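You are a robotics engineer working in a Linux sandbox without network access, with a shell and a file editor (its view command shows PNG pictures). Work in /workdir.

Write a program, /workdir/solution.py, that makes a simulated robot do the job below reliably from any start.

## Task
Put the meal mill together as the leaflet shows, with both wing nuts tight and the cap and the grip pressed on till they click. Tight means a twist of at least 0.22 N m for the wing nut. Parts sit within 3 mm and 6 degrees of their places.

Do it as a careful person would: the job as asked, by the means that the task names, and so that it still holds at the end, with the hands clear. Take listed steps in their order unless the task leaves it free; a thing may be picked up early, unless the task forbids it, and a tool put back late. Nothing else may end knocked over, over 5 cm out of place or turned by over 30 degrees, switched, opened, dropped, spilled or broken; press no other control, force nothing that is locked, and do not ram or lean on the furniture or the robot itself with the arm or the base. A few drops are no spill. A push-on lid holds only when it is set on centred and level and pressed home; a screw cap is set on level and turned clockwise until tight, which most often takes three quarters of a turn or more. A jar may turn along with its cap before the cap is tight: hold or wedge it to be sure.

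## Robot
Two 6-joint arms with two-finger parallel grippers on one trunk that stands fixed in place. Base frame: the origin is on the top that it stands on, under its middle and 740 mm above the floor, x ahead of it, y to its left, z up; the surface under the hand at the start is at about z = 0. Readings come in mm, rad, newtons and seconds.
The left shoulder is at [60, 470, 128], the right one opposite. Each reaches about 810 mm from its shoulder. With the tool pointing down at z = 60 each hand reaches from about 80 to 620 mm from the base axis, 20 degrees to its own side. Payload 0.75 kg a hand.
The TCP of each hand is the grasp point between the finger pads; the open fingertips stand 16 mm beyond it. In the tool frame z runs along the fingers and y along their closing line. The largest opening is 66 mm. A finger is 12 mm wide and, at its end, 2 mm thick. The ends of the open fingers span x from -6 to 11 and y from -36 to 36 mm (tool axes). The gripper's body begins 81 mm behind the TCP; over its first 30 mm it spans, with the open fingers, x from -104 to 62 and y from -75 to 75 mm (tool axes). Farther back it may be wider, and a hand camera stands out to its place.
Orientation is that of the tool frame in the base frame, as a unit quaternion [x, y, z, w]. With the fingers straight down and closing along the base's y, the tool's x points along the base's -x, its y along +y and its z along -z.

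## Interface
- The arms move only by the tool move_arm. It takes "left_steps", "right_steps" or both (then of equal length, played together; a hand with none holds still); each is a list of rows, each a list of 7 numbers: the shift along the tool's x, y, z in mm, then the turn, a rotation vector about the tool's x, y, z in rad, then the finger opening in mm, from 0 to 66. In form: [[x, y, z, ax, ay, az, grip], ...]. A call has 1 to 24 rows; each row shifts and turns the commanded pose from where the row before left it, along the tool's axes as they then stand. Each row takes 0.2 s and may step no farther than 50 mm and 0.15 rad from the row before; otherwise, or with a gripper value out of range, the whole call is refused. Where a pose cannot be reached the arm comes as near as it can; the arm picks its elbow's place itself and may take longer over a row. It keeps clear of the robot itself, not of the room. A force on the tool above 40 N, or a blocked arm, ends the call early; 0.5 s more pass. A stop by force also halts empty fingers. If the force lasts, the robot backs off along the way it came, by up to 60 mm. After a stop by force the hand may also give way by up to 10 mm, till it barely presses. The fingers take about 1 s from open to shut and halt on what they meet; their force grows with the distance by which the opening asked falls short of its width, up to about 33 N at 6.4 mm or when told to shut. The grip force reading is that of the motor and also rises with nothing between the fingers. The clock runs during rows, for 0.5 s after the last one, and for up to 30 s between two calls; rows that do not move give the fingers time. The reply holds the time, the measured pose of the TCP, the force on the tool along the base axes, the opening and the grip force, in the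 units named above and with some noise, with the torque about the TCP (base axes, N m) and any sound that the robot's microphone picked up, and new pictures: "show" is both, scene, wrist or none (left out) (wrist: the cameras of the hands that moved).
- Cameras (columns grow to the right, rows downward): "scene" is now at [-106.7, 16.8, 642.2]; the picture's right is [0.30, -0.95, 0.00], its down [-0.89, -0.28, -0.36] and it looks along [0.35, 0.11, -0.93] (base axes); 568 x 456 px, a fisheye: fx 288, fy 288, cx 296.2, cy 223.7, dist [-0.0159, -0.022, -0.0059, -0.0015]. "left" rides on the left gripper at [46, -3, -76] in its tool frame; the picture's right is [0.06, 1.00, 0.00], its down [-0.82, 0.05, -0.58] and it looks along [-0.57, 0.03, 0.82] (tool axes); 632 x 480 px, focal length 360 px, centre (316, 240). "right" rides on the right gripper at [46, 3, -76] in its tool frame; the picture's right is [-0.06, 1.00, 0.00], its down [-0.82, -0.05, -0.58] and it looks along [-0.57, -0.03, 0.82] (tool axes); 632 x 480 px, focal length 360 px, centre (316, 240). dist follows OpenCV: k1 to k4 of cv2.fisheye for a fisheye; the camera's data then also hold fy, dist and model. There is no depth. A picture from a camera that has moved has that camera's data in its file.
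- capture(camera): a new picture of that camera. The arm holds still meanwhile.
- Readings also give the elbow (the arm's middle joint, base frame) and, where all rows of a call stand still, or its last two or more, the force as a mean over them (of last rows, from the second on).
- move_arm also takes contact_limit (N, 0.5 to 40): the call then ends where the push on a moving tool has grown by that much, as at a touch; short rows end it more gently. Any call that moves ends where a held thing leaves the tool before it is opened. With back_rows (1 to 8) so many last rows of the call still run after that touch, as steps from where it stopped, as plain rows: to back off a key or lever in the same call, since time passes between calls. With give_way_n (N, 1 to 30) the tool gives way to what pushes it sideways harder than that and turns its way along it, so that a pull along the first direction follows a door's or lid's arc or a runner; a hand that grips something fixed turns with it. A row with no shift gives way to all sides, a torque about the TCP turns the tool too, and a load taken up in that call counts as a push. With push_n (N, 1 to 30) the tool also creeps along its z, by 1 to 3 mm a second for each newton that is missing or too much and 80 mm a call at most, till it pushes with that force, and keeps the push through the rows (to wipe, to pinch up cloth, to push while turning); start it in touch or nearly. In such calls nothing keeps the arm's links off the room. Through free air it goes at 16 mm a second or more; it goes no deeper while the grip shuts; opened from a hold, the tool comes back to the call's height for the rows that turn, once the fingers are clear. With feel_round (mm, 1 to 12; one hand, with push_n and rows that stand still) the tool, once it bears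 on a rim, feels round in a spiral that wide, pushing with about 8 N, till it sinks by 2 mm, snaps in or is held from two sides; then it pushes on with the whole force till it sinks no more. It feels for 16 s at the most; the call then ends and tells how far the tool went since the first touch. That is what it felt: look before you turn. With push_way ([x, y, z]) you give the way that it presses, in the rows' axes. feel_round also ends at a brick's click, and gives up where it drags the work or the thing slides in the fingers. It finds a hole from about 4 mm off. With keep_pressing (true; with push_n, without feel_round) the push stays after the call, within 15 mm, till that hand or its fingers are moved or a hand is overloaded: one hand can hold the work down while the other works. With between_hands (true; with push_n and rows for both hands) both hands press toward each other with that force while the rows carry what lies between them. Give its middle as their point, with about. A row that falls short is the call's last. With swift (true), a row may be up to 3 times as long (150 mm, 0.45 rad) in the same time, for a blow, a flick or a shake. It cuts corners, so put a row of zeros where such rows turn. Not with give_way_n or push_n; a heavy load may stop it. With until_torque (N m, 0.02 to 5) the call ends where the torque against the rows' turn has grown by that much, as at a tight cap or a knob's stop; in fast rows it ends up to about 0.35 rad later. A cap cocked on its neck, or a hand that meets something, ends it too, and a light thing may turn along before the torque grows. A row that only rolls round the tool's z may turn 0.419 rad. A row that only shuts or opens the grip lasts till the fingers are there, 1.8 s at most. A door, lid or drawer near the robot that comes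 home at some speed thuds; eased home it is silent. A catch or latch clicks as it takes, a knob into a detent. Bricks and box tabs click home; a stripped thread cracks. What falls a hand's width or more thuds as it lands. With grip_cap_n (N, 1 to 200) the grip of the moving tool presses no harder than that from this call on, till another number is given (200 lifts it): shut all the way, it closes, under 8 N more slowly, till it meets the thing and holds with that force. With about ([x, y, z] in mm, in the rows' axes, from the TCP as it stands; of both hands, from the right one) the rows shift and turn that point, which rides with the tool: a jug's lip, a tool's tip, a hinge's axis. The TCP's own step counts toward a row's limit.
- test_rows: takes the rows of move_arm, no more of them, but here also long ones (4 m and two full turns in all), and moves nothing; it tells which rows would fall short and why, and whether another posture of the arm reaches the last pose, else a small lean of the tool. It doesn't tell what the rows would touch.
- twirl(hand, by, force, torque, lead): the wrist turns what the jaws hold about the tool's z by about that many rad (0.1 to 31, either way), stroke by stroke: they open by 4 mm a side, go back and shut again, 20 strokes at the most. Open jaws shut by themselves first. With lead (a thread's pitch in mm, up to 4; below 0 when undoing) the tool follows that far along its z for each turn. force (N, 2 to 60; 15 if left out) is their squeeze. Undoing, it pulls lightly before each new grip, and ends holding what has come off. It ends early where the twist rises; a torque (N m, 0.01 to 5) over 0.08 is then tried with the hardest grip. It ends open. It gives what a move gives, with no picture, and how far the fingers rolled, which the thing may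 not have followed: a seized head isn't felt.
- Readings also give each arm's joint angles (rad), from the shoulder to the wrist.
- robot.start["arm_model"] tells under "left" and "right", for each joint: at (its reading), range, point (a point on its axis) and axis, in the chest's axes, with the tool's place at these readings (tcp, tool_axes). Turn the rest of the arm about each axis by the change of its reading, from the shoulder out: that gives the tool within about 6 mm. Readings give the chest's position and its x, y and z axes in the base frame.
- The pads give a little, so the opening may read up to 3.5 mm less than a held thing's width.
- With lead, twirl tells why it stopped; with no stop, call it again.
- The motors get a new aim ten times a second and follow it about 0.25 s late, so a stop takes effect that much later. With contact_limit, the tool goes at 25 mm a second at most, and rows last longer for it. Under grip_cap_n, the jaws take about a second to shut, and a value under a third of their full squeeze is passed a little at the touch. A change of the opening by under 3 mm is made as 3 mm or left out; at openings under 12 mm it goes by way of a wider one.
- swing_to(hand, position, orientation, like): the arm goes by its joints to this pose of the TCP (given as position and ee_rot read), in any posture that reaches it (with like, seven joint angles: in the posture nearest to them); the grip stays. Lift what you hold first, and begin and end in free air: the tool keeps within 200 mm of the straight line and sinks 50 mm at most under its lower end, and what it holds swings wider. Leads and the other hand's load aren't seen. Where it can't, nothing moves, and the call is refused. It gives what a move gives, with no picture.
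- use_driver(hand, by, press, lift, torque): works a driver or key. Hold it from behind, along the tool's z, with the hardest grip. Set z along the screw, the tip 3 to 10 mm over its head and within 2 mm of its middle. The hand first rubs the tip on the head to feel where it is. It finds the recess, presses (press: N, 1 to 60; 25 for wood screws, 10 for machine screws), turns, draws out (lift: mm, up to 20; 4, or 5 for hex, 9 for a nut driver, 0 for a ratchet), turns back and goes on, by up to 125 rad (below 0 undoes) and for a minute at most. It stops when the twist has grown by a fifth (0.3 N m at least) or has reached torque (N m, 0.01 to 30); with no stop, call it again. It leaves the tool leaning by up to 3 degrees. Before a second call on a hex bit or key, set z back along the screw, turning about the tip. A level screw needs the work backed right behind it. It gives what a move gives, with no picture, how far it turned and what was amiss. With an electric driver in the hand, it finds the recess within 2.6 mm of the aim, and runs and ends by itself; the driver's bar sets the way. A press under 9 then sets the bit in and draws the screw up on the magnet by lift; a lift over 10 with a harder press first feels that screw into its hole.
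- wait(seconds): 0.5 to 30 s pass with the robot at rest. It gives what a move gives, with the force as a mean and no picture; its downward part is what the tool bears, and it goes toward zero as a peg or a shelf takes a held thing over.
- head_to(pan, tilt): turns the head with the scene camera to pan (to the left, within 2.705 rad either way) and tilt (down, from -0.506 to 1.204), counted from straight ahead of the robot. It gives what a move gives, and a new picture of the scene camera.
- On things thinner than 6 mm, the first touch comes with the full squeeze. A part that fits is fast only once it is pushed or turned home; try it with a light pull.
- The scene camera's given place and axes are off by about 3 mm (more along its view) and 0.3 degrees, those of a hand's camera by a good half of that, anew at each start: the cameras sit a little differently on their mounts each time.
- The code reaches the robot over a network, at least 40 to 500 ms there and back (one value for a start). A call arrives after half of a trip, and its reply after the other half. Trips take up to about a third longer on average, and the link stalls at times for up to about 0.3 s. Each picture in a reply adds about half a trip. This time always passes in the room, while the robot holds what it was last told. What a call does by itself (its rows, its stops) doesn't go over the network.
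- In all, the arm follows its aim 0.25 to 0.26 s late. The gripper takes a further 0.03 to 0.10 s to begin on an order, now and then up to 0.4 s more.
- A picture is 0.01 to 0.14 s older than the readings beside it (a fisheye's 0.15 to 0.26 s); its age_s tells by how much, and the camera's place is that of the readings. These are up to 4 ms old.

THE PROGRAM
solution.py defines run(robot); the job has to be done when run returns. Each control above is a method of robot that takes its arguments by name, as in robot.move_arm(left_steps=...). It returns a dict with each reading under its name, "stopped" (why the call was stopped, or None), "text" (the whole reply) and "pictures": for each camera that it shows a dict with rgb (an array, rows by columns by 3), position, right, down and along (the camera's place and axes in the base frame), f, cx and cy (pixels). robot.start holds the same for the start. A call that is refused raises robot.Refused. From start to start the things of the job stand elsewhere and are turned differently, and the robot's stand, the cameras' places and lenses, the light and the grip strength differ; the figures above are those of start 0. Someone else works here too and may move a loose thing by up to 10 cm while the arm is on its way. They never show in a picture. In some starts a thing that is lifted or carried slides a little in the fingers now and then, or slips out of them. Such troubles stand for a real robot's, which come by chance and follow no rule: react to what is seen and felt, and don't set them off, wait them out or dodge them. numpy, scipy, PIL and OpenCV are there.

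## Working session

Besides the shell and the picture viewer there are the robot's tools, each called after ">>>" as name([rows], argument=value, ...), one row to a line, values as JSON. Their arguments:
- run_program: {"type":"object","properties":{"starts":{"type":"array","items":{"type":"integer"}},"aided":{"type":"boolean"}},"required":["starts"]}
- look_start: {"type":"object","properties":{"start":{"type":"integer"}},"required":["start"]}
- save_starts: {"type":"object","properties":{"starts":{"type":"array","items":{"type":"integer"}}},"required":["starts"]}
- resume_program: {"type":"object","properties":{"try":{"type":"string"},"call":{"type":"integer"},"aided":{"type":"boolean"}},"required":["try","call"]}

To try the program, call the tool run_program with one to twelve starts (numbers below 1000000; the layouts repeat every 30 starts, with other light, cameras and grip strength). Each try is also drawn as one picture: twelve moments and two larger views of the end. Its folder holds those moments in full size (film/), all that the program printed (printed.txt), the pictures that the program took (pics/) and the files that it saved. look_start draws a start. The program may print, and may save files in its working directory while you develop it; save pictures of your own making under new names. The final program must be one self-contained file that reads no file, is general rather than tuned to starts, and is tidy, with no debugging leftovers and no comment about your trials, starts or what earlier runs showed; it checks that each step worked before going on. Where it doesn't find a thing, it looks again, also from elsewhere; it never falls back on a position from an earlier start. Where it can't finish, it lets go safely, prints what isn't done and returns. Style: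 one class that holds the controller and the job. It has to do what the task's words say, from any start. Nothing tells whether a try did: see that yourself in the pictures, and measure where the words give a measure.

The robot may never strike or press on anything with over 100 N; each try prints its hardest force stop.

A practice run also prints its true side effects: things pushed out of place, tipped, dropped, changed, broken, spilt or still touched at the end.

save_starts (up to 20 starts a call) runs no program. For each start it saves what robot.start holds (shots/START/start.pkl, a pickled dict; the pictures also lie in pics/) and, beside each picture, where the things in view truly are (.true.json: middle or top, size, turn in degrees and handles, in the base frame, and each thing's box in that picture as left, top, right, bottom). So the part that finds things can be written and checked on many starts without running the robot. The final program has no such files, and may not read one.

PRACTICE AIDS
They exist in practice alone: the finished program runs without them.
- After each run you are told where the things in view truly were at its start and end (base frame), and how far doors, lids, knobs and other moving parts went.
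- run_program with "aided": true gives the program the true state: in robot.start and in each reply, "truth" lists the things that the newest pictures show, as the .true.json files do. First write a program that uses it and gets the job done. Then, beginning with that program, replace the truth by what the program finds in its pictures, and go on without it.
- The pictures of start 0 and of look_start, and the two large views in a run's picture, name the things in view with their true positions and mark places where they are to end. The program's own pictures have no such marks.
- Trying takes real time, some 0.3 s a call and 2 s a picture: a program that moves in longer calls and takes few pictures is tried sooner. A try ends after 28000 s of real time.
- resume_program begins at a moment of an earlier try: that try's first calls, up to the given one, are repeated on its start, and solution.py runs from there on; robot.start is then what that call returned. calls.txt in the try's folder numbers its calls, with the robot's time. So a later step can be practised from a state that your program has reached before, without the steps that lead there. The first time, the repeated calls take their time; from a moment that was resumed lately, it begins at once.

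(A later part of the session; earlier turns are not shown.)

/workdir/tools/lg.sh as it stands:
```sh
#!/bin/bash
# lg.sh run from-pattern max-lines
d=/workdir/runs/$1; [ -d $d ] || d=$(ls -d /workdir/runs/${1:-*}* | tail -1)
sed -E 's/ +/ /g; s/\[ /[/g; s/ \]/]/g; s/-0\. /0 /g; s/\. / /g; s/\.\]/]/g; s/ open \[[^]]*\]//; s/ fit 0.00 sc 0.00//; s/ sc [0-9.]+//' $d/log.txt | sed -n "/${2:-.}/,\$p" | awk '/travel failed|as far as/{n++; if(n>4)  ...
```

```bash
cd /workdir; cat src/f_plan.py; cat tools/trunk_test.py
```

```text
    # ---------------------------------------------------------------------- planning

    def named(self, name):
        return self.all_named(name)[0]

    def seat_of(self, step):
        return self.named(step.base).pose @ step.seat

    def way_of(self, step):
        return self.named(step.base).pose[:3, :3] @ step.way

    def pan_corridor(self):
        """Points on the table in front of the mill, where the pan has to pass."""
        return placed(self.mill.pose, list(product(range(-190, -50, 5), range(-30, 31, 5), [10])))

    def free_places(self, thing):
        """Some poses on the table, well apart, in which a part could be set down."""
        kind, spots = thing.kind, placed(self.mill.pose, WORK_AREA)
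        spots = spots[(spots[:, 0] > 80) & (spots[:, 0] < 560) & (abs(WORK_AREA[:, 1]) < 440)]
        around = placed(self.mill.pose, [circle(radius, 0, 60) for radius in (60, 115)])
        points = np.concatenate([self.fixtures([thing]), *around])
        if not self.is_seated('pan'):
            points = np.r_[points, self.pan_corridor(), self.pan_corridor() - (30, 0, 0)]
        near = cKDTree(points[points[:, 2] < 260, :2])
        room = near.query(spots[:, :2])[0]
        merit = np.where(room > 30, room.clip(0, 90 + kind.radius) - 0.12 * abs(spots[:, 1]), -np.inf)
        steady = [rest for rest in kind.rests if rest[2, 2] > -0.9 and (kind.order != 2 or abs(rest[2, 0]) < 0.99)]
        places = []
        for _ in range(12):
            if merit.max() > -np.inf:
                spot = spots[merit.argmax()]
                merit[norm(spots - spot, axis=1) < 100] = -np.inf
                places += [pose for pose in resting_poses(kind, *spot[:2], step=30, rests=steady)
                           if near.query(placed(pose, kind.cloud[::5])[:, :2])[0].min() > 20]
        return places

    def first_costs(self, hand, tools, grips, rise):
        """The least that grips at these tool poses can cost: by reach, lean and the table alone."""
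        costs = np.full(tools.shape[:-2], np.inf)
        lowest = (tools[..., 2, :3] @ HAND_CORNERS.T.astype(tools.dtype)).min(-1) + tools[..., 2, 3]
        widths = np.array([grip.width for grip in grips])[:, None]
        slant = abs(tools[..., 2, 1])
        fine = (lowest - slant * (widths / 2 + 7) > 1.2) & (slant < 0.5) & (tools[..., 2, 2] < 0.2)
        room = np.minimum(joint_room(self.joints_for(hand, tools[fine])),
                          joint_room(self.joints_for(hand, shift(*rise) @ tools[fine])))
        costs[fine] = np.where(room > 0.02, 0.03 / (room.clip(0, 1) + 0.05), np.inf)
        return costs + 2 * slant * (widths > 5) + np.array([grip.cost for grip in grips])[:, None] / 2

    def least_gap(self, hand, poses, points, opening):
        """The least clearance at some tool poses; the test ends at the first one that fails."""
        least = 12.0
        for joints in self.joints_for(hand, np.array(poses)):
            if joint_room(joints) < -0.02:
                return 0.0
            least = min(least, self.clearance(hand, joints, points, opening, enough=least, laden=False))
            if least < 1.2:
                return 0.0
        return least

    def table_cost(self, hand, kind, pose, grip, points):
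        """What the lack of room adds to the cost of a grip on a part that rests at this pose."""
        tool, opening = pose @ grip.pose, min(FULL_OPENING, grip.width + 14)
        poses = [tool @ shift(z=-back) for back in (0, 20, grip.run_up)]
        least = self.least_gap(hand, poses, np.r_[points, placed(pose, kind.cloud).astype(np.float32)], opening)
        least = min(least, self.least_gap(hand, [shift(z=35) @ tool], points, grip.width))
        return 2.5 / least if least > 1.2 else np.inf

    def seat_cost(self, hand, step, seat, grip, points):
        """The same for a part on its way to the seat; also how far before it to let go."""
        way, best = self.way_of(step), (np.inf, 0.0)
        for drop in np.linspace(0, step.drop, int(step.drop / 4) + 2):
            pose = shift(*(-drop * way)) @ seat
            tool = pose @ grip.pose
            least = self.least_gap(hand, [tool @ shift(z=-back) for back in (0, 20, grip.run_up - 15)], points,
                                   min(FULL_OPENING, grip.width + 9))
            if least > 1.2:
                best = min(best, (2.5 / least + drop / 15, drop))
            if least > 5:
                break
        if best[0] < np.inf:
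            poses = [shift(*(-ahead * way)) @ seat @ grip.pose
                     for ahead in np.linspace(step.entry, best[1], int(step.entry / 25) + 2)[:-1]]
            least = self.least_gap(hand, poses, points, grip.width)
            best = (best[0] + 2.5 / least if least > 1.2 else np.inf, best[1])
        return best

    def plan(self, thing, step=None, without=()):
        """The first of the cheapest moves that bring a part to its seat, or just to a free spot.

        On its way the part may be set down on the table, to turn it or to change hands.
        """
        kind, grips, hands = thing.kind, thing.kind.grips, list(SIDE)
        points = self.fixtures([thing, *without])
        poses = np.array([grip.pose for grip in grips])[:, None]
        turns = rz(np.arange(kind.order) * 2 * pi / kind.order)
        places = [thing.pose, *self.free_places(thing)]
        # costs[place, hand, grip, turn] start as lower bounds, and are made true where they matter.
        costs = np.array([[self.first_costs(hand, place @ turns @ poses, grips, (0, 0, 35)) for hand in hands]
                          + np.array(0.8 * (place[2, 2] < 0.9)) for place in places])
        costs += np.array([[1.5 * sum(failure == (hand, id(grip)) for failure in self.failures) for grip in grips]
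                           for hand in hands])[..., None]
        tables = Record(costs=costs, least=costs.min(-1), known=np.zeros(costs.shape, bool))
        if step:
            seats = self.seat_of(step) @ rz(np.arange(step.order) * 2 * pi / step.order)
            costs = np.array([self.first_costs(hand, seats @ poses, grips, -step.entry * self.way_of(step))
                              for hand in hands]) + self.seat_bias(step, seats, poses)
            goals = Record(costs=costs, least=costs.min(-1), known=np.zeros(costs.shape, bool))
            drops = np.zeros(costs.shape)
        # How a square hole is turned can't be seen while its part lies on its side.
        keyed = step and step.name in ('cone burr', 'worm')
        blind = np.array([np.inf if keyed and place[2, 2] < 0.9 else 0.0 for place in places])[:, None, None]
        for count in range(4000):
            # values[n][place, hand, grip] is the cost still to come for a part just taken up, with n more stops.
            values = [blind + (goals.least if step else tables.least[1:].min(0, initial=np.inf))]
            stops = []
            for _ in range(3 if step else 0):
                onward = (tables.least + values[-1])[1:].min((1, 2), initial=np.inf)
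                stops.append(tables.least[1:] + onward[:, None, None] + 2.5)
                values.append(np.minimum(values[0], stops[-1].min(0, initial=np.inf)))
            place, chain = 0, []
            for level in range(len(values) - 1, -1, -1):
                total = tables.least[place] + values[level][place]
                h, g = np.unravel_index(total.argmin(), total.shape)
                if np.isinf(total[h, g]):
                    return None
                chain.append((place, h, g, tables.costs[place, h, g].argmin()))
                if step and values[level][place, h, g] == values[0][place, h, g]:
                    chain.append((h, g, goals.costs[h, g].argmin()))
                    break
                place = 1 + (stops[level - 1] if step else tables.least[1:])[:, h, g].argmin()
                chain.append((place, h, g, tables.costs[place, h, g].argmin()))
            unknown = [at for at in chain if not (tables if len(at) == 4 else goals).known[at]]
            for at in unknown:
                (h, g, k), book = at[-3:], tables if len(at) == 4 else goals
                if book is tables:
                    extra = self.table_cost(hands[h], kind, places[at[0]] @ turns[k], grips[g], points)
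                else:
                    extra, drops[at] = self.seat_cost(hands[h], step, seats[k], grips[g], points)
                book.costs[at] += max(extra - (0.4 if book is tables else 0.8) - count / 250, -0.1)
                book.known[at], book.least[at[:-1]] = True, book.costs[at[:-1]].min()
            if not unknown:
                (_, h, g, k), end = chain[:2]
                final = len(end) == 3
                return Record(hand=hands[h], grip=grips[g], turn=turns[k], final=final, moves=len(chain) // 2,
                              goal=inv(self.seat_of(step)) @ seats[end[-1]] if final
                              else places[end[0]] @ turns[end[-1]], drop=drops[end] if final else 0.0)
        return None

    def seat_bias(self, step, seats, poses):
        """What a stage adds to the cost of each grip and turn at its seat."""
        if step.name == 'crank':
            return np.where(seats[:, :3, 0] @ self.mill.pose[:3, 1] < -0.7, 0.0, np.inf)
        if step.name == 'pan':
            return np.where(poses[..., 1, 3] < -25, 0.0, np.inf)
        return np.where(abs(poses[..., 2, 1]) < 0.6, 0.0, np.inf)

    def loose_parts(self, but=None):
        return [thing for thing in self.things if thing.kind.grips and not thing.seated and thing is not but]

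    def blocker(self, thing, step):
        """The loose part that leaves no room to move this one, if there is such a part."""
        near = cKDTree(placed(thing.pose, thing.kind.cloud))
        if step and step.name == 'pan':
            near = cKDTree(np.r_[near.data, self.pan_corridor()])
        others = sorted(self.loose_parts(thing), key=lambda t: near.query(placed(t.pose, t.kind.cloud))[0].min())
        if self.plan(thing, step, others):
            return next(t for i, t in enumerate(others) if self.plan(thing, step, others[:i + 1]))
        return None

    def can_pick(self, thing, points):
        """Whether some hand could take a part up among these points."""
        kind = thing.kind
        poses = thing.pose @ rz(np.arange(kind.order) * 2 * pi / kind.order)
        for hand in SIDE:
            costs = self.first_costs(hand, poses @ np.array([grip.pose for grip in kind.grips])[:, None], kind.grips,
                                     (0, 0, 35))
            if any(self.table_cost(hand, kind, poses[k], kind.grips[g], points) < np.inf
                   for g, k in zip(*np.nonzero(costs < np.inf))):
                return True
        return False

    def misplaced(self):
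        """The loose parts that lie in the pan's way, or that the growing mill would put out of reach."""
        corridor, points = cKDTree(self.pan_corridor()[:, :2]), self.fixtures(self.loose_parts())
        seats, found = {'mill': self.mill.pose}, []
        for step in STAGES:
            for thing in self.all_named(step.name) * (step.name not in seats and step.name != 'pan'):
                if not thing.seated and (corridor.query(placed(thing.pose, thing.kind.cloud)[:, :2])[0].min() < 8
                                         or not self.can_pick(thing, points)):
                    found.append(thing)
            seats[step.name] = seats[step.base] @ step.seat
            points = np.r_[points, placed(seats[step.name], KINDS[step.name].cloud).astype(np.float32)]
        return found
"parts that have rolled against the trunk's foot: is there a plan, or a shove that leads to one?"
from plan_test import *
a=world(24);base=[t for t in a.things if not t.kind.grips]
a.park=lambda h:None;a.open_to=lambda *k:None
def travel(hand,goal,margin=25.0):
    r=a.route(hand,goal,margin) or a.route(hand,goal,margin/2.5);return bool(r)
a.travel=travel;a.straight=lambda *k,**o:True
cases=eval(sys.argv[1])
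for name,rest,r in cases:
    t0=time.time();txt=[]
    for ang in (97,45,0):
        out=''
        for yaw in (0,45,90,135,225,270):
            K=KINDS[name];p=r*np.array([np.cos(radians(ang)),np.sin(radians(ang))])
            t=new(name,shift(*p)@rz(radians(ang+yaw))@K.rests[rest]);a.things=base+[t]
            for n in range(4):
                if a.can_pick(t,a.fixtures([t])): out+=str(n);break
                b=t.pose;a.shove(t)
                if t.pose is b: out+='x';break
            else: out+='+'
        txt.append(out)
    print(name,rest,r,txt,'%.0fs'%(time.time()-t0),flush=True)
```

```bash
cd /workdir; sed -n 1,330p src/g_work.py
```

```text
    # ---------------------------------------------------------------------- handling

    def track(self, hand):
        """Finds, in a picture by the hand's own camera, how its load lies in the fingers. Returns the view."""
        arm, tool, view = self.arms[hand], self.pose_at(hand), self.look(hand)
        load, sigma, pinch = arm.load, (1.5, 0.5, 1.5, 0.02, 0.06, 0.03), tool @ PINCH
        load.pose = tool @ arm.held
        screens = [joined(self.seated_parts())]
        improve([view], load, sigma, pinch, hops_for(load.kind, (0, 2.5), (2, 2.5), (4, 0.1)), screens)
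        if load.fit < 0.6:
            find_slid([view], load, pinch, sigma, screens)
        arm.held = inv(tool) @ load.pose
        return view

    def check_hold(self, hand):
        """Looks how far the load has shifted in the fingers and, if that is much, notes its new place."""
        arm = self.arms[hand]
        held, kind = arm.held, arm.load.kind
        self.track(hand)
        moved = norm(placed(arm.held, kind.cloud) - placed(held, kind.cloud), axis=1).mean()
        self.report('   hold moved %.1f' % moved, arm.load, self.pose_at(hand) @ held)
        if moved < 2 + kind.radius / 50:
            arm.held, arm.load.pose = held, self.pose_at(hand) @ held

    def side_views(self, hand, target, count):
        """Pictures of the work by the other hand, from sides well apart and clear of this hand's later poses."""
        arm, views = self.arms[hand], []
        own = unit(target - (self.pose_at(hand) @ arm.lens)[:3, 3])
        keep_off = [self.arm_cloud(hand, q) for q in self.joints_for(hand, np.array(arm.later)) if joint_room(q) > -0.5]

        def cost_of(rays):
            alike = sum((unit(rays[:, :2]) @ unit(view.pose[:2, 2])) ** 2 for view in views)
            return (4 * alike + (unit(rays) @ own) ** 2 + norm(rays, axis=1) / 150 + abs(unit(rays)[:, 2])
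                    + self.random.uniform(0, 0.15, len(rays)))

        for _ in range(count):
            if self.face(OTHER[hand], target, 22, (180, 220, 270, 330), (8, 18, 30, 42), cost_of, keep_off, 90):
                views.append(self.look(OTHER[hand]))
                views[-1].other_tool = self.pose_at(hand)
        return views

    def seated_parts(self, *without):
        return [thing for thing in self.things if thing.seated and not any(thing is other for other in without)]

    def turning_parts(self):
        """What can turn and lean on the mill: the shaft, or later the crank, and then what rides on it."""
        names = ('crank', 'grip') if self.is_seated('crank') else ('shaft', 'cone burr', 'worm', 'setting ring')
        return [thing for name in names for thing in self.all_named(name) if thing.seated]

    def move_turning(self, pose):
        """Notes a new pose of the first turning part, for those on it too."""
        parts = self.turning_parts()
        change = pose @ inv(parts[0].pose)
        for part in parts:
            part.pose = change @ part.pose

    def right_turning(self):
        """Takes the shaft to stand in the middle of its bearing and of the bridge, and the crank to hang on it."""
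        for first in self.turning_parts()[:1]:
            foot = self.mill.pose @ STAGES[1].seat
            x, y, z = placed(inv(foot), self.named('bridge').pose[:3, 3]) if self.is_seated('bridge') else (0, 0, 1)
            pose = foot @ nudge([0, 0, 0, -y / z, x / z, 0]) @ rz(heading_of(inv(foot) @ first.pose))
            self.move_turning(pose @ CRANK_STAGE.seat @ DROOP if first.name == 'crank' else pose)

    def fit_turning(self, views, group, screens):
        """Fits the turning parts, joined as a group, to the views. Returns the freedom that they have."""
        if self.is_seated('crank'):
            pivot, sigma, kind = group.pose, (0.5, 0.5, 0.7, 0.03, 0.03, 0.1), KINDS['crank']
            hub = shift(*pivot[:3, 3])
            group.pose = max(hub @ rz(np.arange(-0.9, 0.91, 0.03)) @ inv(hub) @ pivot,
                             key=lambda pose: match(views, kind, pose, 5))
            pivot, hops = group.pose, hops_for(kind, (3, 0.04), (4, 0.03), (5, 0.025))
        else:
            lean = 0.004 if self.is_seated('bush') else 0.03
            headings = [np.arctan2(*view.pose[1::-1, 2]) for view in views[1:] or views]
            leans = (lean, lean if abs(np.sin(headings[0] - headings[-1])) > 0.4 else 0.0007)
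            pivot, sigma = shift(*placed(group.pose, (0, 0, 15))) @ rz(headings[0]), (0.1, 0.1, 0.5, *leans, 0.1)
            hops = hops_for(KINDS['shaft'], *((3 + i, size * leans[i]) for size in (1.5, 0.7) for i in (0, 1)))
        freedom = loose(group, sigma, pivot)
        improve(views, group, sigma, pivot, hops, screens)
        return freedom

    def register(self, views, focus, thing):
        """Fits the cameras and the turning parts to pictures of the mill near a point.

        Returns the seated parts other than thing, joined in groups.
        """
        self.right_turning()
        turning = self.turning_parts()
        screens = [thing] * all(thing is not part for part in turning)
        groups = [joined(self.seated_parts(thing, *turning))]
        groups += [joined([part for part in turning if part is not thing])] if turning else []
        freedoms = [loose(view, (1, 1, 1, 0.004, 0.004, 0.004), shift(*focus)) for view in views]
        refine(views, groups[:1], freedoms, (6, 4, 3, 2), [*groups[1:], thing], focus)
        if turning:
            freedoms.append(self.fit_turning(views, groups[1], [groups[0], *screens]))
        freedoms = [loose(free.item, free.sigma, free.pivot, free.pivot @ free.rest) for free in freedoms]
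        refine(views, groups, freedoms, (9, 6, 4, 3, 2), screens, focus)
        if turning:
            self.move_turning(groups[1].pose)
            turning[0].fit = groups[1].fit
        return groups

    def sight(self, hand, focus, thing=None, sides=2):
        """Finds the true poses of the tool and of a thing, from pictures of the mill near a point.

        The thing is the hand's load, or else a part that is given. Returns the views.
        """
        arm, laden = self.arms[hand], thing is None
        arm.trim = np.eye(4)
        if laden:
            thing, sigma, own = arm.load, (2, 2, 2, 0.03, 0.03, 0.02), self.track(hand)
        else:
            sigma = (3, 3, 0.3, 0.003, 0.003, 0.02) if thing.name == 'pan' else (1, 1, 3, 0.02, 0.02, 0.1)
            own = self.look(hand)
        read, views = self.pose_at(hand), [own, *self.side_views(hand, focus, sides)]
        groups = self.register(views, focus, thing)
        if laden:
            # The hand creeps while the other one moves, so all is taken back to the time of the first picture.
            for view in views[1:]:
                view.pose = read @ inv(view.other_tool) @ view.pose
            thing.pose = own.pose @ inv(arm.lens) @ arm.held
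            offset = best_offset(views[1:], thing, groups)
            thing.pose, own.pose = offset @ thing.pose, offset @ own.pose
        free = loose(thing, sigma, shift(*middle_of(thing)))
        improve(views, thing, sigma, free.pivot, hops_for(thing.kind, (0, 2.5), (1, 2.5), (2, 2.5)), groups)
        tool = own.pose @ inv(arm.lens)
        if laden and thing.fit < 0.5 and find_slid(views[::-1], thing, tool @ PINCH, sigma, groups):
            arm.held, free = inv(tool) @ thing.pose, loose(thing, sigma, shift(*middle_of(thing)))
        freedoms = [loose(own, (1.5, 1.5, 1.5, 0.004, 0.004, 0.004), shift(*focus)),
                    loose(thing, sigma, free.pivot, free.pivot @ free.rest)]
        refine(views, [*groups, thing], freedoms, (9, 6, 4, 3, 2, 2), focus=focus)
        arm.trim = inv(read) @ (thing.pose @ inv(arm.held) if laden else own.pose @ inv(arm.lens))
        if laden:
            thing.pose = self.pose_at(hand) @ arm.held
        return views

    def grasp(self, thing, hand, grip):
        """Closes the hand, which stands before a part, on it. Returns whether it holds it."""
        arm, goal = self.arms[hand], thing.pose @ grip.pose
        self.straight(hand, goal @ shift(z=-12), 7)
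        self.straight(hand, goal, 4)
        if self.error_from(hand, goal, goal[:3, 2]) > 1.5:
            self.settle(hand, goal, goal[:3, 2], tolerance=1.2, tries=2)
        if grip.dip:
            self.open_to(hand, grip.width + 7)
            self.straight(hand, goal @ shift(z=grip.dip), 1.5, touching=True, onward=True)
            self.follow(hand, [arm.joints], touching=True)
        self.report('grasp', Record(pose=self.pose_at(hand)), goal)
        self.open_to(hand, 0)
        if abs(arm.opening + 1.5 - grip.width) > 3 + grip.width / 8:
            self.report('bad width %.1f' % arm.opening, thing, thing.pose)
            self.release(hand, grip)
            return False
        arm.held = inv(self.pose_at(hand)) @ thing.pose
        arm.held[1, 3] = inv(grip.pose)[1, 3]
        arm.load, arm.width = thing, arm.opening
        return True

    def pick(self, thing, move):
        """Takes a part up from where it rests. Returns whether the hand holds it."""
        hand, grip = move.hand, move.grip
        thing.pose = thing.pose @ move.turn
        self.park(OTHER[hand])
        poses = [thing.pose @ grip.pose @ shift(z=-back) for back in (0, 20, 32, grip.run_up)]
        openings = np.minimum(grip.width + np.array([32, 22, 14]), FULL_OPENING)
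        gaps = [min(7, self.least_gap(hand, poses, self.fixtures([thing]), opening)) for opening in openings]
        self.open_to(hand, next(opening for opening, room in zip(openings, gaps) if room > gaps[-1] - 0.3))
        if not self.travel(hand, self.joints_for(hand, poses[-1])):
            return False
        self.straight(hand, poses[2])
        view, before = self.look(hand), thing.pose
        locate([view], thing, [before], 4, (1.5, 1.5, 0.7, 0.004, 0.004, 0.03), level=False)
        self.report('pre-grasp', thing, before)
        if thing.score < 0.25:
            thing.pose = before
            self.straight(hand, poses[-1])
            return False
        move.origin = thing.pose
        if not self.grasp(thing, hand, grip):
            return False
        # The shaft stands deep in its block, and has to come clear of it even if it slides in the fingers.
        self.straight(hand, shift(z=85 if thing.name == 'shaft' else 35) @ self.pose_at(hand), 6)
        before = thing.pose
        self.track(hand)
        self.report('in hand', thing, before)
        slid = norm(middle_of(thing) - placed(before, thing.kind.middle))
        if thing.name != 'shaft' and thing.fit < 0.48 + 0.12 * (slid > 7) - 0.07 * self.doubts[thing.name]:
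            self.doubts[thing.name] += 1
            self.lower(move, move.origin)
            return False
        return True

    def release(self, hand, grip):
        """Lets go and backs away."""
        self.arms[hand].load = None
        self.open_to(hand, grip.width + 9)
        self.straight(hand, self.pose_at(hand) @ shift(z=15 - grip.run_up))

    def lower(self, move, place):
        """Lowers the load, which is over a resting pose, till it touches down, and lets go of it."""
        hand, arm = move.hand, self.arms[move.hand]
        thing, goal, usual = arm.load, place @ inv(arm.held), place @ move.grip.pose
        if thing.fit < 0.5 or not self.least_gap(hand, [shift(z=2) @ goal], self.fixtures([thing]), arm.width):
            lowest = [placed(pose, thing.kind.mesh.corners)[:, 2].min() for pose in (place, usual @ arm.held)]
            goal = shift(z=np.clip(lowest[0] - lowest[1], 0, 15)) @ usual
        self.straight(hand, shift(z=10) @ goal, 7)
        self.straight(hand, shift(z=-0.5) @ goal, 3, touching=True)
        self.report('set down', thing, place)
        self.release(hand, move.grip)
        thing.pose = place

    def set_down(self, move, place):
        """Carries the load to a resting pose and leaves it there. Returns whether it got there."""
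        if not self.travel(move.hand, self.joints_for(move.hand, shift(z=40) @ place @ move.grip.pose)):
            return False
        self.track(move.hand)
        self.lower(move, place)
        return True

    def put_away(self, move):
        """Sets the load down at a free spot, or else where it came from."""
        hand, thing, grip = move.hand, self.arms[move.hand].load, move.grip
        turns, points = rz(np.arange(thing.kind.order) * 2 * pi / thing.kind.order), self.fixtures([thing])
        places = np.concatenate([[move.origin], *(place @ turns for place in self.free_places(thing))])
        costs = self.first_costs(hand, (places @ grip.pose)[None], [grip], (0, 0, 40))[0] + (places[:, 2, 2] < 0.9)
        chosen = (places[i] for i in np.argsort(costs)[:200] if i and costs[i] < np.inf
                  and self.table_cost(hand, thing.kind, places[i], grip, points) < 1)
        if not any(self.set_down(move, place) for place in (*islice(chosen, 3), move.origin)):
            raise RuntimeError(f'there is no way to put the {thing.name} down')

    def shove(self, thing):
        """Pushes a small part that no grip can take a little way over the table, to where there is more room."""
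        points, own = self.fixtures([thing]), placed(thing.pose, thing.kind.cloud).astype(np.float32)
        middle, level = middle_of(thing), own[:, 2].min()
        near = cKDTree(points[abs(points[:, 2] - level - 44) < 40, :2])
        ways = sorted(circle(1, 0, 36), key=lambda way: -sum(near.query((own + far * way)[:, :2])[0].min()
                                                             for far in (15, 40)))
        stances = [*product([0], (0, -16, 16, -32, 32), (0, -45, 45, 90)), *product(range(-90, 91, 15), (32, 46), [0])]
        for way, hand, (turn, lean, roll) in product(ways, SIDE, stances):
            x, y, _ = middle - (((middle - own) @ way).max() + 12) * way
            spots = np.array([-60 * DOWN, 0 * way, 50 * way]) + (x, y, level + 6.5)
            headings = np.arctan2(*(spots - SHOULDER[hand]).T[1::-1]) + radians(turn)
            poses = shift(*spots.T) @ pointing(headings, radians(lean)) @ rz(radians(roll)) @ shift(-3, 0, -16)
            if self.least_gap(hand, poses[:2], np.r_[points, own], 8) and self.least_gap(hand, poses[2:], points, 8):
                self.park(OTHER[hand])
                self.open_to(hand, 8)
                if self.travel(hand, self.joints_for(hand, poses[0])):
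                    self.straight(hand, poses[1], 6)
                    self.straight(hand, poses[2], 2, touching=True)
                    self.straight(hand, shift(*(-6 * way - 50 * DOWN)) @ self.pose_at(hand), 6)
                    thing.pose = shift(*(40 * way)) @ thing.pose
                return

    # ----------------------------------------------------------------------- fitting

    def before_seat(self, step, move, distance):
        """The pose of a part on its way, so far before its seat."""
        pose = self.seat_of(step) @ shift(*(-distance * step.seat[:3, :3].T @ step.way)) @ move.goal
        if step.name == 'bridge' and distance > 40:
            pose = shift(*(placed(self.named('shaft').pose, (0, 0, 196)) - self.mill.pose[:3, 3])[:2]) @ pose
        return pose

    def tool_for(self, step, move, distance):
        return self.before_seat(step, move, distance) @ inv(self.arms[move.hand].held)

    def ahead(self, step, move):
        """How far the load has still to go."""
        return (self.seat_of(step) - self.arms[move.hand].load.pose)[:3, 3] @ self.way_of(step)

    def advance(self, step, move, distance, stride):
        """Moves the load on along its way, a stride at a time, till it falls short. Returns whether it got there."""
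        ahead = self.ahead(step, move)
        for target in np.linspace(ahead, distance, int(abs(ahead - distance) / stride) + 2)[1:]:
            self.straight(move.hand, self.tool_for(step, move, target), 2.5, touching=True, onward=True)
            if self.ahead(step, move) - target > 4.5:
                return False
        return True

    def wiggle(self, step, move, radius):
        """Presses the load lightly on what stops it, while it circles and turns a little."""
        hand, share = move.hand, np.linspace(0, 1, 24)
        sway = radius * np.sin(pi * share) * [np.cos(6 * pi * share), np.sin(6 * pi * share)]
        poses = (self.before_seat(step, move, self.ahead(step, move) - 3.5) @ shift(*sway)
                 @ rz(step.slew * np.sin(2 * pi * share)) @ inv(self.arms[hand].held))
        path = self.joints_for(hand, poses)
        if joint_room(path).min() > -JOINT_SPARE:
            self.follow(hand, path, touching=True, onward=True)

    def astray(self, step, move):
        """How far the load's nose is beside its way."""
        offset = (self.arms[move.hand].load.pose - self.before_seat(step, move, self.ahead(step, move)))[:3]
        return norm(np.cross(offset @ np.append(step.nose, 1), self.way_of(step)))

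    def has_room(self, step, move):
        """Whether the hand can get to the seat with the load as it lies in the fingers."""
        hand, arm = move.hand, self.arms[move.hand]
        tools = [self.tool_for(step, move, distance) for distance in (step.entry, step.gates[0], move.drop)]
        path, points = self.joints_for(hand, np.array(tools)), self.fixtures([arm.load])
        return (joint_room(path).min() > -JOINT_SPARE
                and all(self.clearance(hand, q, points, arm.width, enough=2, laden=False) > -2 for q in path))

    def aim_at(self, step, move, gate):
        """Lines the load up, by sight, just before a gate. Returns whether that worked."""
        hand, way, arm = move.hand, self.way_of(step), self.arms[move.hand]
        for attempt in range(4):
            self.sight(hand, placed(self.before_seat(step, move, gate), step.nose))
            self.report('sighted', arm.load, self.before_seat(step, move, gate + 4))
            if gate != step.gates[0]:
                self.lead_shaft()
            if not self.has_room(step, move):
                return False
            fit = min(arm.load.fit, self.named('crank').fit if step.base == 'crank' else 1)
            error = self.error_from(hand, self.tool_for(step, move, self.ahead(step, move)))
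            sure = error < 3 + attempt / 2 and fit > 0.5 - 0.08 * attempt
            self.settle(hand, self.tool_for(step, move, gate + (4 if sure else 7)), way, 4.0)
            self.report('settled', arm.load, self.before_seat(step, move, gate + 4))
            if sure:
                return True
        return False

    def lead_shaft(self):
        """Takes it that the part which is threaded on the loose shaft leads it upright."""
        if not self.is_seated('bush'):
            self.right_turning()

    def pass_gate(self, step, move, gate):
        """Leads the load through a gate, and from the last one on to its seat. Returns whether it got there."""
        hand, load, last = move.hand, self.arms[move.hand].load, gate == step.gates[-1]
```

```bash
cd /workdir; sed -n 384,800p src/g_work.py
```

```text
    def insert(self, step, move):
        """Brings the load to its seat and lets go of it there. Returns whether it sits there."""
        hand, arm = move.hand, self.arms[move.hand]
        thing, first = arm.load, step.gates[0]
        entry = shift(z=30 * step.way[0]) @ self.tool_for(step, move, step.entry)
        if not (self.has_room(step, move) and self.travel(hand, self.joints_for(hand, entry))):
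            return False
        self.straight(hand, self.tool_for(step, move, step.entry))
        arm.later = [self.tool_for(step, move, distance) @ shift(z=-back)
                     for distance, back in ((step.entry, 0), (first, 0), (0, 0), (0, move.grip.run_up - 15))]
        if step.entry > first + 40:
            self.sight(hand, middle_of(thing), sides=1)
            self.report('entry', thing, self.before_seat(step, move, step.entry))
        self.straight(hand, self.tool_for(step, move, first + 11), 5)
        for _ in range(3):
            gates = [gate for gate in step.gates if gate < self.ahead(step, move) + 3] or step.gates[-1:]
            try:
                if not (all(self.pass_gate(step, move, gate) for gate in gates) or step.click and self.clicked):
                    break
                if step.click:
                    self.push_home(hand, middle_of(thing), self.way_of(step), step.click + 6)
            except InterruptedError as slip:
                print(slip)
            self.release(hand, move.grip)
            for sides in (1, 2):
                error = self.seat_error(step, move, thing, sides)
                if thing.fit > 0.55:
                    break
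            home = error < max(2.2, move.drop - 1) + step.click
            if step.click and self.clicked:
                thing.fit, home = 1.0, True
            if thing.fit < 0.45 and self.recover(thing):
                return False
            if thing.fit < 0.45:
                if thing.fit < 0.25 or not home:
                    raise RuntimeError(f'the {thing.name} is lost')
                thing.pose = self.before_seat(step, move, 0) @ step.rest
                self.things.append(thing)
            if home:
                thing.seated = True
                return True
            self.open_to(hand, move.grip.width + 12)
            if not self.grasp(thing, hand, move.grip):
                return False
        self.straight(hand, self.tool_for(step, move, step.entry), 5, touching=True)
        self.straight(hand, entry)
        return False

    # --------------------------------------------------------------------- fastening

    def stand_over(self, thing, base, spot, opening, tip=None):
        """Brings the fingertips, as upright as can be, over a part on the mill and to a spot in the frame of base.

        The point of the fingertips that is meant lies at x = tip or, without that, on the axis
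        of the last joint. Returns the hand that stands there, or None.
        """
        point = placed(base.pose, spot)
        for lean, hand in product(range(0, 41, 2), sorted(SIDE, key=lambda hand: norm(SHOULDER[hand] - point))):
            x, y = placed(inv(self.arms[hand].mount), (0, 0, 16))[:2] if tip is None else (tip, 0)
            axes = pointing(np.arctan2(*(point - SHOULDER[hand])[1::-1]), radians(lean)) @ shift(-x, -y, -16)
            poses = shift(*point) @ shift(z=np.array([0, 32])) @ axes
            if joint_room(self.joints_for(hand, poses)).min() > 0.04:
                break
        else:
            return None
        self.park(OTHER[hand])
        self.arms[hand].order = FULL_OPENING
        if not self.travel(hand, self.joints_for(hand, poses[1])):
            return None
        self.arms[hand].later = [pose @ rz(roll) for pose in poses for roll in np.linspace(-2.8, 2.8, 9)]
        self.sight(hand, point, thing)
        self.open_to(hand, opening)
        goal = shift(*placed(base.pose, spot)) @ axes
        miss = self.settle(hand, goal, tolerance=0.8)
        self.report('over lean %d miss %.1f' % (lean, miss), Record(pose=self.pose_at(hand)), goal)
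        if miss > 2.5:
            self.stand_back(hand)
            return None
        return hand

    def stand_back(self, hand):
        self.straight(hand, shift(z=32) @ self.pose_at(hand))
        self.open_to(hand, FULL_OPENING)

    def rolled(self, hand):
        """The angle of the last joint, clockwise from above."""
        return SIDE[hand] * self.arms[hand].joints[5]

    def roll(self, hand, angle, pace=0.14, ease=0.0, **options):
        """Turns the last joint to an angle. Returns whether it got there.

        The other joints are meanwhile taken back towards their stance, by the share ease.
        """
        arm = self.arms[hand]
        first = backward(hand, arm.aim)
        change = np.append(ease * (arm.stance - arm.joints)[:5].clip(-0.02, 0.02), SIDE[hand] * angle - first[5])
        path = np.linspace(first, first + change, int(abs(change).max() / pace) + 2)[1:]
        return self.send(hand, forward(hand, path), **options)

    def twist(self, hand):
        """The torque with which the work resists a clockwise turn."""
        return -np.dot(self.reply[hand + '_moment'], forward(hand, self.arms[hand].joints)[:3, 2])

    def find_wings(self, hand, nut):
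        """Finds how a nut under the hand is turned: it may have stayed behind the fingers, but can't be far ahead.

        Returns the roll at which the fingers fit between its wings.
        """
        seen = Record(**vars(nut))
        locate([self.look(hand)], seen, nut.pose @ rz(np.arange(0, pi, 0.15)), 3, (1, 1, 1.5, 0.01, 0.01, 0.1),
               level=False)
        self.report('wings', seen, nut.pose)
        if seen.fit > 0.35:
            self.note_turn(nut, 0.35 - (heading_of(inv(nut.pose) @ seen.pose) + 0.35) % pi)
        x, y = (inv(self.pose_at(hand)) @ nut.pose)[:2, 1]
        return (self.rolled(hand) + np.arctan2(y, x) + ROLL_RANGE) % pi - ROLL_RANGE

    def note_turn(self, nut, turn):
        """Notes that a nut has gone on down its thread by this angle."""
        nut.pose, nut.turned = nut.pose @ rz(-turn), nut.turned + turn
        nut.pose[2, 3] = max(BRIDGE_TOP, nut.pose[2, 3] - THREAD_PITCH * turn / (2 * pi))

    def stroke(self, hand, last):
        """Rolls the hand on to an angle, in small steps where the twist rises. Returns the twists felt in those."""
        twists = []
        for _ in range(3):
            if self.roll(hand, last, 0.07, until_torque=0.16):
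                break
            for angle in np.arange(self.rolled(hand), last + 0.1, 0.025)[:24]:
                self.roll(hand, angle)
                twists.append(self.twist(hand))
                if is_tight(twists):
                    return twists
        return twists

    def screw(self, nut, most):
        """Runs a wing nut down its post, with the fingers as a fork between its wings.

        Returns whether it is tight, or has been turned by the angle most. It leaves off where the
        hand has been pushed off the nut.
        """
        side = np.sign(placed(inv(self.mill.pose), nut.pose[:3, 3])[1])
        hand = self.stand_over(nut, self.mill, (0, side * POST, BRIDGE_TOP + 6.5), 50)
        if not hand:
            return False
        arm, twists = self.arms[hand], []
        arm.stance = arm.goal
        for _ in range(20):
            first = self.find_wings(hand, nut)
            if nut.turned > most or norm(placed(inv(self.pose_at(hand)), nut.pose[:3, 3])[:2]) > 11:
                break
            self.roll(hand, first, ease=0.7)
            self.open_to(hand, 22)
            if arm.opening < 25:
                twists += self.stroke(hand, min(ROLL_RANGE - 0.1, first + FORK_PLAY + most - nut.turned + 0.2))
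                self.note_turn(nut, max(0.0, self.rolled(hand) - first - FORK_PLAY))
                self.report('stroke %.2f..%.2f twist %.2f %s turns %.2f' % (first, self.rolled(hand), self.twist(hand), np.round(twists, 2), nut.turned / 2 / pi), Record(pose=self.pose_at(hand)), self.pose_at(hand, np.append(arm.stance[:5], arm.joints[5])))
                self.roll(hand, self.rolled(hand) - 0.3)
            self.open_to(hand, 50)
            self.peek(hand, nut)
            if is_tight(twists):
                break
        self.stand_back(hand)
        views = self.sight(hand, middle_of(nut), nut, 1)
        locate(views, nut, nut.pose @ rz(np.arange(0, pi, 0.15)), 4, (0.5, 0.5, 3, 0.02, 0.02, 0.1), level=False)
        self.report('nut %.1f over its bottom' % (nut.pose[2, 3] - BRIDGE_TOP), nut, nut.pose)
        return (is_tight(twists) or nut.turned > most) and nut.pose[2, 3] < BRIDGE_TOP + 3.5

    def fasten(self, nut):
        """Screws a wing nut on. The first stays a little loose till the second is tight, to keep the bridge level."""
        nut.turned = 0.0
        others = [other for other in self.all_named(nut.name) if other.seated and other is not nut]
        for each in (nut, *others):
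            if not any(self.screw(each, np.inf if others else SNUG_TURN) for _ in range(6)) and others:
                raise RuntimeError('a wing nut does not get tight')

    def push_home(self, hand, point, way, travel):
        """Pushes along way with a point of the hand, harder step by step, till there is a click.

        The joints are aimed off by as much as they give under each force, so that the push is a
        straight one. It ends where the hand has gone farther than travel.
        """
        arm, start = self.arms[hand], self.pose_at(hand)
        force = felt = depth = 0.0
        while not self.clicked and force < 60 and depth < travel:
            force += 3.0 if felt < 35 else 12.0
            joints = self.joints_for(hand, shift(*(depth * way)) @ start)
            give = bending(hand, joints + arm.offsets, point + depth * way, force * way)
            if np.isnan(give).any():
                break
            friction = JOINT_FRICTION * (give / 0.01).clip(-1, 1)
            moved = self.send(hand, [forward(hand, joints + arm.lag + give + friction)])
            felt, depth = -np.dot(self.reply[hand + '_wrist_force'], way), (self.pose_at(hand) - start)[:3, 3] @ way
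            self.report('push %.0f %s' % (force, np.round(self.reply[hand + '_wrist_force'])), Record(pose=self.pose_at(hand)), start)
            if not moved or norm(np.cross((self.pose_at(hand) - start)[:3, 3], way)) > 7:
                break
        arm.way = np.zeros(6)
        self.follow(hand, [arm.joints] * 2, touching=True)

    def press(self, step, thing):
        """Pushes on the top of a part with the closed fingers. Returns whether it has clicked."""
        top = thing.kind.mesh.corners[:, 2].max()
        hand = self.stand_over(thing, thing, (0, 0, top + 3), 0, 7.5)
        if hand:
            way = self.way_of(step)
            self.straight(hand, shift(*(4 * way)) @ self.pose_at(hand), 2, touching=True, onward=True)
            self.push_home(hand, placed(thing.pose, (0, 0, top)), way, step.click + 6)
            self.stand_back(hand)
            self.seat_error(step, Record(hand=hand, goal=np.eye(4)), thing, 1)
            self.peek(hand, thing)
        return self.clicked

    def crank_error(self):
        """The angle by which the crank has to turn to lie along the bridge, as in the leaflet."""
        x, y, _ = placed(inv(self.mill.pose), middle_of(self.named('grip')))
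        return np.arctan2(-x, -y)

    def square_crank(self):
        """Turns the crank straight by its grip, each time as far as the arm can follow it."""
        grip, axis = self.named('grip'), self.mill.pose
        for _ in range(6):
            if abs(self.crank_error()) < 0.022:
                break
            hand = self.stand_over(grip, grip, (0, 0, 40), 48, 3.6)
            if not hand:
                continue
            angle = self.crank_error()
            if abs(angle) > 0.3:
                self.park(OTHER[hand])
            turns = axis @ rz(np.linspace(0, angle, int(55 * abs(angle)) + 2)) @ inv(axis)
            path = self.joints_for(hand, turns @ self.pose_at(hand))
            path = path[np.cumsum(joint_room(path) < -JOINT_SPARE) == 0]
            if len(path) > 1:
                self.open_to(hand, 0)
                self.follow(hand, path, touching=True, onward=True)
                self.open_to(hand, 48)
                self.move_turning(turns[len(path) - 1] @ self.named('crank').pose)
            self.stand_back(hand)
            self.sight(hand, middle_of(grip), grip, 1)
            self.report('squared from %.1f to %.1f' % (np.degrees(angle), np.degrees(self.crank_error())), grip, grip.pose)
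        if abs(self.crank_error()) > 0.09:
            raise RuntimeError('the crank does not lie along the bridge')

    def check_pan(self):
        """Looks whether the pan, which lies loose in the mill, is still home, and pushes it back if not."""
        step, pan = STAGES[0], self.named('pan')
        seat, points = self.seat_of(step), self.fixtures([pan])
        ways = sorted(((self.seat_cost(hand, step, seat, grip, points)[0] + grip.cost, hand, grip) for hand in SIDE
                       for grip in pan.kind.grips if grip.pose[1, 3] < -25), key=lambda way: way[0])
        for _, hand, grip in [way for way in ways if way[0] < np.inf][:3]:
            arm, move = self.arms[hand], Record(hand=hand, grip=grip, goal=np.eye(4))
            arm.order, arm.later = grip.width + 14, [seat @ grip.pose]
            self.park(OTHER[hand])
            if self.travel(hand, self.joints_for(hand, pan.pose @ grip.pose @ shift(z=15 - grip.run_up))):
                pan.seated = False
                error = self.seat_error(step, move, pan, 1)
                pan.seated = True
                if error < 2 or pan.fit < 0.45:
                    break
                if self.grasp(pan, hand, grip):
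                    with suppress(InterruptedError):
                        self.advance(step, move, -step.beyond, 5)
                    self.release(hand, grip)
        pan.pose, self.jolted = seat, False

    def is_gone(self, thing):
        """Whether close pictures from several sides all miss a seated part in its place."""
        views, middle, others = [], middle_of(thing), joined(self.seated_parts(thing))
        for _ in range(3):
            views = self.views_of(middle, 22, 160, 48, earlier=views)
            for view in views[-1:]:
                seen, camera = Record(**vars(thing)), loose(view, (1, 1, 1, 0.004, 0.004, 0.004), shift(*middle))
                refine([view], [others], [camera], (9, 6, 4, 3, 2), [thing], middle)
                refine([view], [seen], [loose(seen, (1, 1, 1, 0.01, 0.01, 0.01))], (6, 4, 3, 2), [others])
                self.report('there? %d' % seen.count, seen, thing.pose)
                if seen.fit > 0.45:
                    return False
        return len(views) > 1

    def check_spacers(self):
        """Returns whether the spacers, which sit loose on the posts, are still there. One that is not is put back."""
        for step in (step for step in STAGES if step.name == 'spacer'):
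            spacer = min(self.all_named(step.name), key=lambda thing: norm((thing.pose - self.seat_of(step))[:3, 3]))
            if self.is_gone(spacer):
                print('a spacer has come off its post')
                if not self.recover(spacer):
                    raise RuntimeError('a spacer is lost')
                self.fit_part(step)
                return False
        return True

    # ----------------------------------------------------------------------- the job

    def fetch(self, step):
        """A loose part for a stage, just seen from near."""
        side, searches = np.sign(step.seat[1, 3]), 0
        for _ in range(12):
            spare = [thing for thing in self.all_named(step.name) if not thing.seated]
            if not spare:
                self.search(step.name, searches % 2 == 1)
                searches += 1
                continue
            thing = max(spare, key=lambda thing: side * thing.pose[1, 3])
            if self.inspect(thing):
                return thing
        raise RuntimeError(f'the {step.name} is not to be found')

    def handle(self, thing, step=None, depth=0):
        """Makes one move with a part, or with one that is in its way.

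        Returns whether the part has come to its seat or, without a stage, to a free spot.
        """
        move = self.plan(thing, step)
        if move is None:
            blocker = self.blocker(thing, step) if depth < 2 else None
            if blocker is not None and self.inspect(blocker):
                self.handle(blocker, None, depth + 1)
            elif blocker is None and thing.kind.radius < 45:
                self.shove(thing)
            return False
        arm = self.arms[move.hand]
        arm.move = move
        try:
            if self.pick(thing, move):
                if self.insert(step, move) if move.final else self.set_down(move, move.goal):
                    return move.final or not step
                if arm.load is not None:
                    self.put_away(move)
        except InterruptedError as slip:
            print(slip)
            self.stand_back(move.hand)
            self.recover(thing)
        self.failures.append((move.hand, id(move.grip)))
        return False

    def make_room(self):
        """Moves the parts that are in the way to free spots."""
        for _ in range(10):
            misplaced = self.misplaced()
            if not misplaced:
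                break
            thing = misplaced[self.random.integers(len(misplaced))]
            if self.inspect(thing):
                self.handle(thing)
            elif thing.name in self.missing():
                self.search(thing.name, False)

    def fit_part(self, step):
        """Does one stage of the leaflet, or raises a RuntimeError."""
        self.clicked = False
        for _ in range(16):
            if self.jolted and self.is_seated('pan'):
                self.check_pan()
            if step.name == 'bridge' and not self.check_spacers():
                continue
            thing = self.fetch(step)
            if self.handle(thing, step):
                break
        else:
            raise RuntimeError(f'the {step.name} does not go into its place')
        if step.name == 'wing nut':
            self.fasten(thing)
        if step.click and not (self.clicked or any(self.press(step, thing) for _ in range(3))):
            raise RuntimeError(f'the {step.name} does not click')

    def prepare(self):
        """Calibrates the arms and finds all things."""
        if not self.find_mill():
            raise RuntimeError('the mill is not in sight')
        for hand in SIDE:
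            self.park(hand)
        self.find_clutter()
        self.find(self.survey(self.calibrate()), ['block', 'board', *self.missing()])
        if self.missing():
            self.search(None, True)

    def clear_hands(self):
        """Puts down what a hand still holds, and takes both arms away from the mill."""
        for hand, arm in self.arms.items():
            with suppress(RuntimeError, InterruptedError, self.robot.Refused):
                if arm.load is not None:
                    self.put_away(arm.move)
                self.park(hand)

    def run(self):
        """Does the job, or as much of it as can be done in order."""
        to_do = list(STAGES)
        try:
            self.prepare()
            self.make_room()
            while to_do:
                self.fit_part(to_do[0])
                del to_do[0]
            self.square_crank()
            print('The meal mill is put together.')
        except Exception as trouble:
            left = ', '.join(step.name for step in to_do) or 'setting the crank straight'
            print(f'Stopped: {trouble}. Not done: {left}.')
        if self.mill:
            self.clear_hands()


def run(robot):
    Assembler(robot).run()
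```

```bash
cd /workdir; cat tools/ed.py; cat tools/build.py; cat tools/plan_test.py | head -40; W=220 tools/lg.sh 052_start204 "meet|short|stop" 40
```

```text
def sub(f,a,b):
    f='/workdir/src/'+f+'.py' if '.' not in f else '/workdir/'+f
    s=open(f).read();assert s.count(a)>=1,(f,a);open(f,'w').write(s.replace(a,b,1))
def cut(f,a,b,new=''):
    "replace from the start of a up to the start of b"
    f='/workdir/src/'+f+'.py' if '.' not in f else '/workdir/'+f
    s=open(f).read();i=s.index(a);j=s.index(b,i) if b else len(s);open(f,'w').write(s[:i]+new+s[j:])
"build.py [out]: one file from src/, without the logging lines; then static checks"
import glob,re,sys,ast,symtable,builtins
src=''.join(open(f).read() for f in sorted(glob.glob('/workdir/src/[a-z]_*.py')))
src=''.join(l for l in src.splitlines(True) if not re.match(r'\s*self\.(report|peek)\(',l) and not l.rstrip().endswith('# dev'))
out=sys.argv[1] if len(sys.argv)>1 else '/workdir/build/solution.py'
open(out,'w').write(src)
tree=ast.parse(src);top=symtable.symtable(src,'s','exec')
names={s.get_name() for s in top.get_symbols() if s.is_assigned() or s.is_imported() or s.is_namespace()}|set(dir(builtins))
used=set()
def walk(t):
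    for s in t.get_symbols():
        if s.is_global() and s.is_referenced():
            used.add(s.get_name())
            if s.get_name() not in names: print('UNDEFINED',t.get_name(),s.get_name())
    for c in t.get_children(): walk(c)
walk(top)
print('unused globals',sorted(names-used-set(dir(builtins))))
cls=[n for n in tree.body if isinstance(n,ast.ClassDef)][0]
meth={n.name:n for n in cls.body if isinstance(n,ast.FunctionDef)}
funcs={n.name:n for n in tree.body if isinstance(n,ast.FunctionDef)}
A=[n for n in ast.walk(cls) if isinstance(n,ast.Attribute) and isinstance(n.value,ast.Name) and n.value.id=='self']
stored={n.attr for n in A if isinstance(n.ctx,ast.Store)};loaded={n.attr for n in A if isinstance(n.ctx,ast.Load)}
print('no such attribute',loaded-stored-set(meth),'never used',(stored|set(meth))-loaded)
for c in ast.walk(tree):
    if isinstance(c,ast.Call):
        f=c.func;d=None
        if isinstance(f,ast.Attribute) and isinstance(f.value,ast.Name) and f.value.id=='self' and f.attr in meth: d=meth[f.attr];off=0 if d.decorator_list else 1
        elif isinstance(f,ast.Name) and f.id in funcs: d=funcs[f.id];off=0
        if d and not any(isinstance(a,ast.Starred) for a in c.args):
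            P=[a.arg for a in d.args.args][off:];n=len(c.args);kw=[k.arg for k in c.keywords]
            need=[p for p in P[n:len(P)-len(d.args.defaults)] if p not in kw]
            if need or (n>len(P) and not d.args.vararg) or (not d.args.kwarg and any(k and k not in P[n:] for k in kw)): print('BAD CALL line',c.lineno,d.name)
for f in [*meth.values(),*funcs.values()]:
    N=[n for n in ast.walk(f) if isinstance(n,ast.Name)]
    u=({n.id for n in N if isinstance(n.ctx,ast.Store)}|{a.arg for a in f.args.args})-{n.id for n in N if isinstance(n.ctx,ast.Load)}-{'_','self'}
    if u: print('unused in',f.name,u)
print('lines',src.count('\n'),'long',[i+1 for i,l in enumerate(src.split('\n')) if len(l)>120])
from devjob import *
class Fake:
    def __init__(s,r): s.start=r;s.n=0
    def test_rows(s,**k): s.n+=1;return {'text':''}
def pitch_of(g): return round(np.degrees(np.arctan2(-g.pose[2,0],-g.pose[2,2])))
def world(s):
    MM=pickle.load(open('/workdir/mills.pkl','rb'));r=pickle.load(open(f'/workdir/shots/{s}/start.pkl','rb'));a=Assembler(Fake(r))
    for arm in a.arms.values(): arm.joints=arm.rest
    a.floor=0.0;a.mill=Record(name='mill',kind=KINDS['mill'],pose=MM[s],seated=True);a.things=[a.mill,new('tin',MM[s]@shift(268,-490))]
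    a.things+=from_truth(truth_things(s));return a
def clear(a,t,out,depth=0):
    m=a.plan(t)
    if m is None:
        b=a.blocker(t,None)
        if b is None or depth>1: out.append('STUCK-'+t.name);return False
        if not clear(a,b,out,depth+1): return False
        return clear(a,t,out,depth+1)
    t.pose=m.goal;out.append('[%s]'%t.name);return True
if __name__=='__main__':
  for s in map(int,sys.argv[1:]):
    a=world(s);out=[];t00=time.time()
    for t in a.misplaced(): clear(a,t,out)
    for st in STAGES:
        l=[t for t in a.things if t.name==st.name and not t.seated]
        if not l: out.append(st.name+':absent');continue
        t=max(l,key=lambda t:t.pose[1,3]*np.sign(st.seat[1,3]));t0=time.time();txt=st.name[:4]+':'
        for k in range(7):
            m=a.plan(t,st)
            if m is None:
                b=a.blocker(t,st)
                if b is not None and clear(a,b,out): continue
                txt+='NONE';t.pose=a.seat_of(st);break
            txt+='%s%d'%(m.hand[0],pitch_of(m.grip))+('d%d'%m.drop if m.drop>2 else '')+('' if m.final else '>')
            t.pose=a.seat_of(st)@m.goal if m.final else m.goal
            if m.final: break
        if st.name=='shaft': t.pose=a.seat_of(st)@rz(-pi/2)
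        t.seated=True
        if os.environ.get('V') or 'NONE' in txt or '>' in txt or time.time()-t0>3: out.append(txt+('(%.0fs)'%(time.time()-t0) if time.time()-t0>3 else ''))
    print(s,a.mill.pose[:2,3].round(),' '.join(out),'%.0fs'%(time.time()-t00),'tests',a.robot.n,flush=True)
the cone burr has slipped out of the left hand
```

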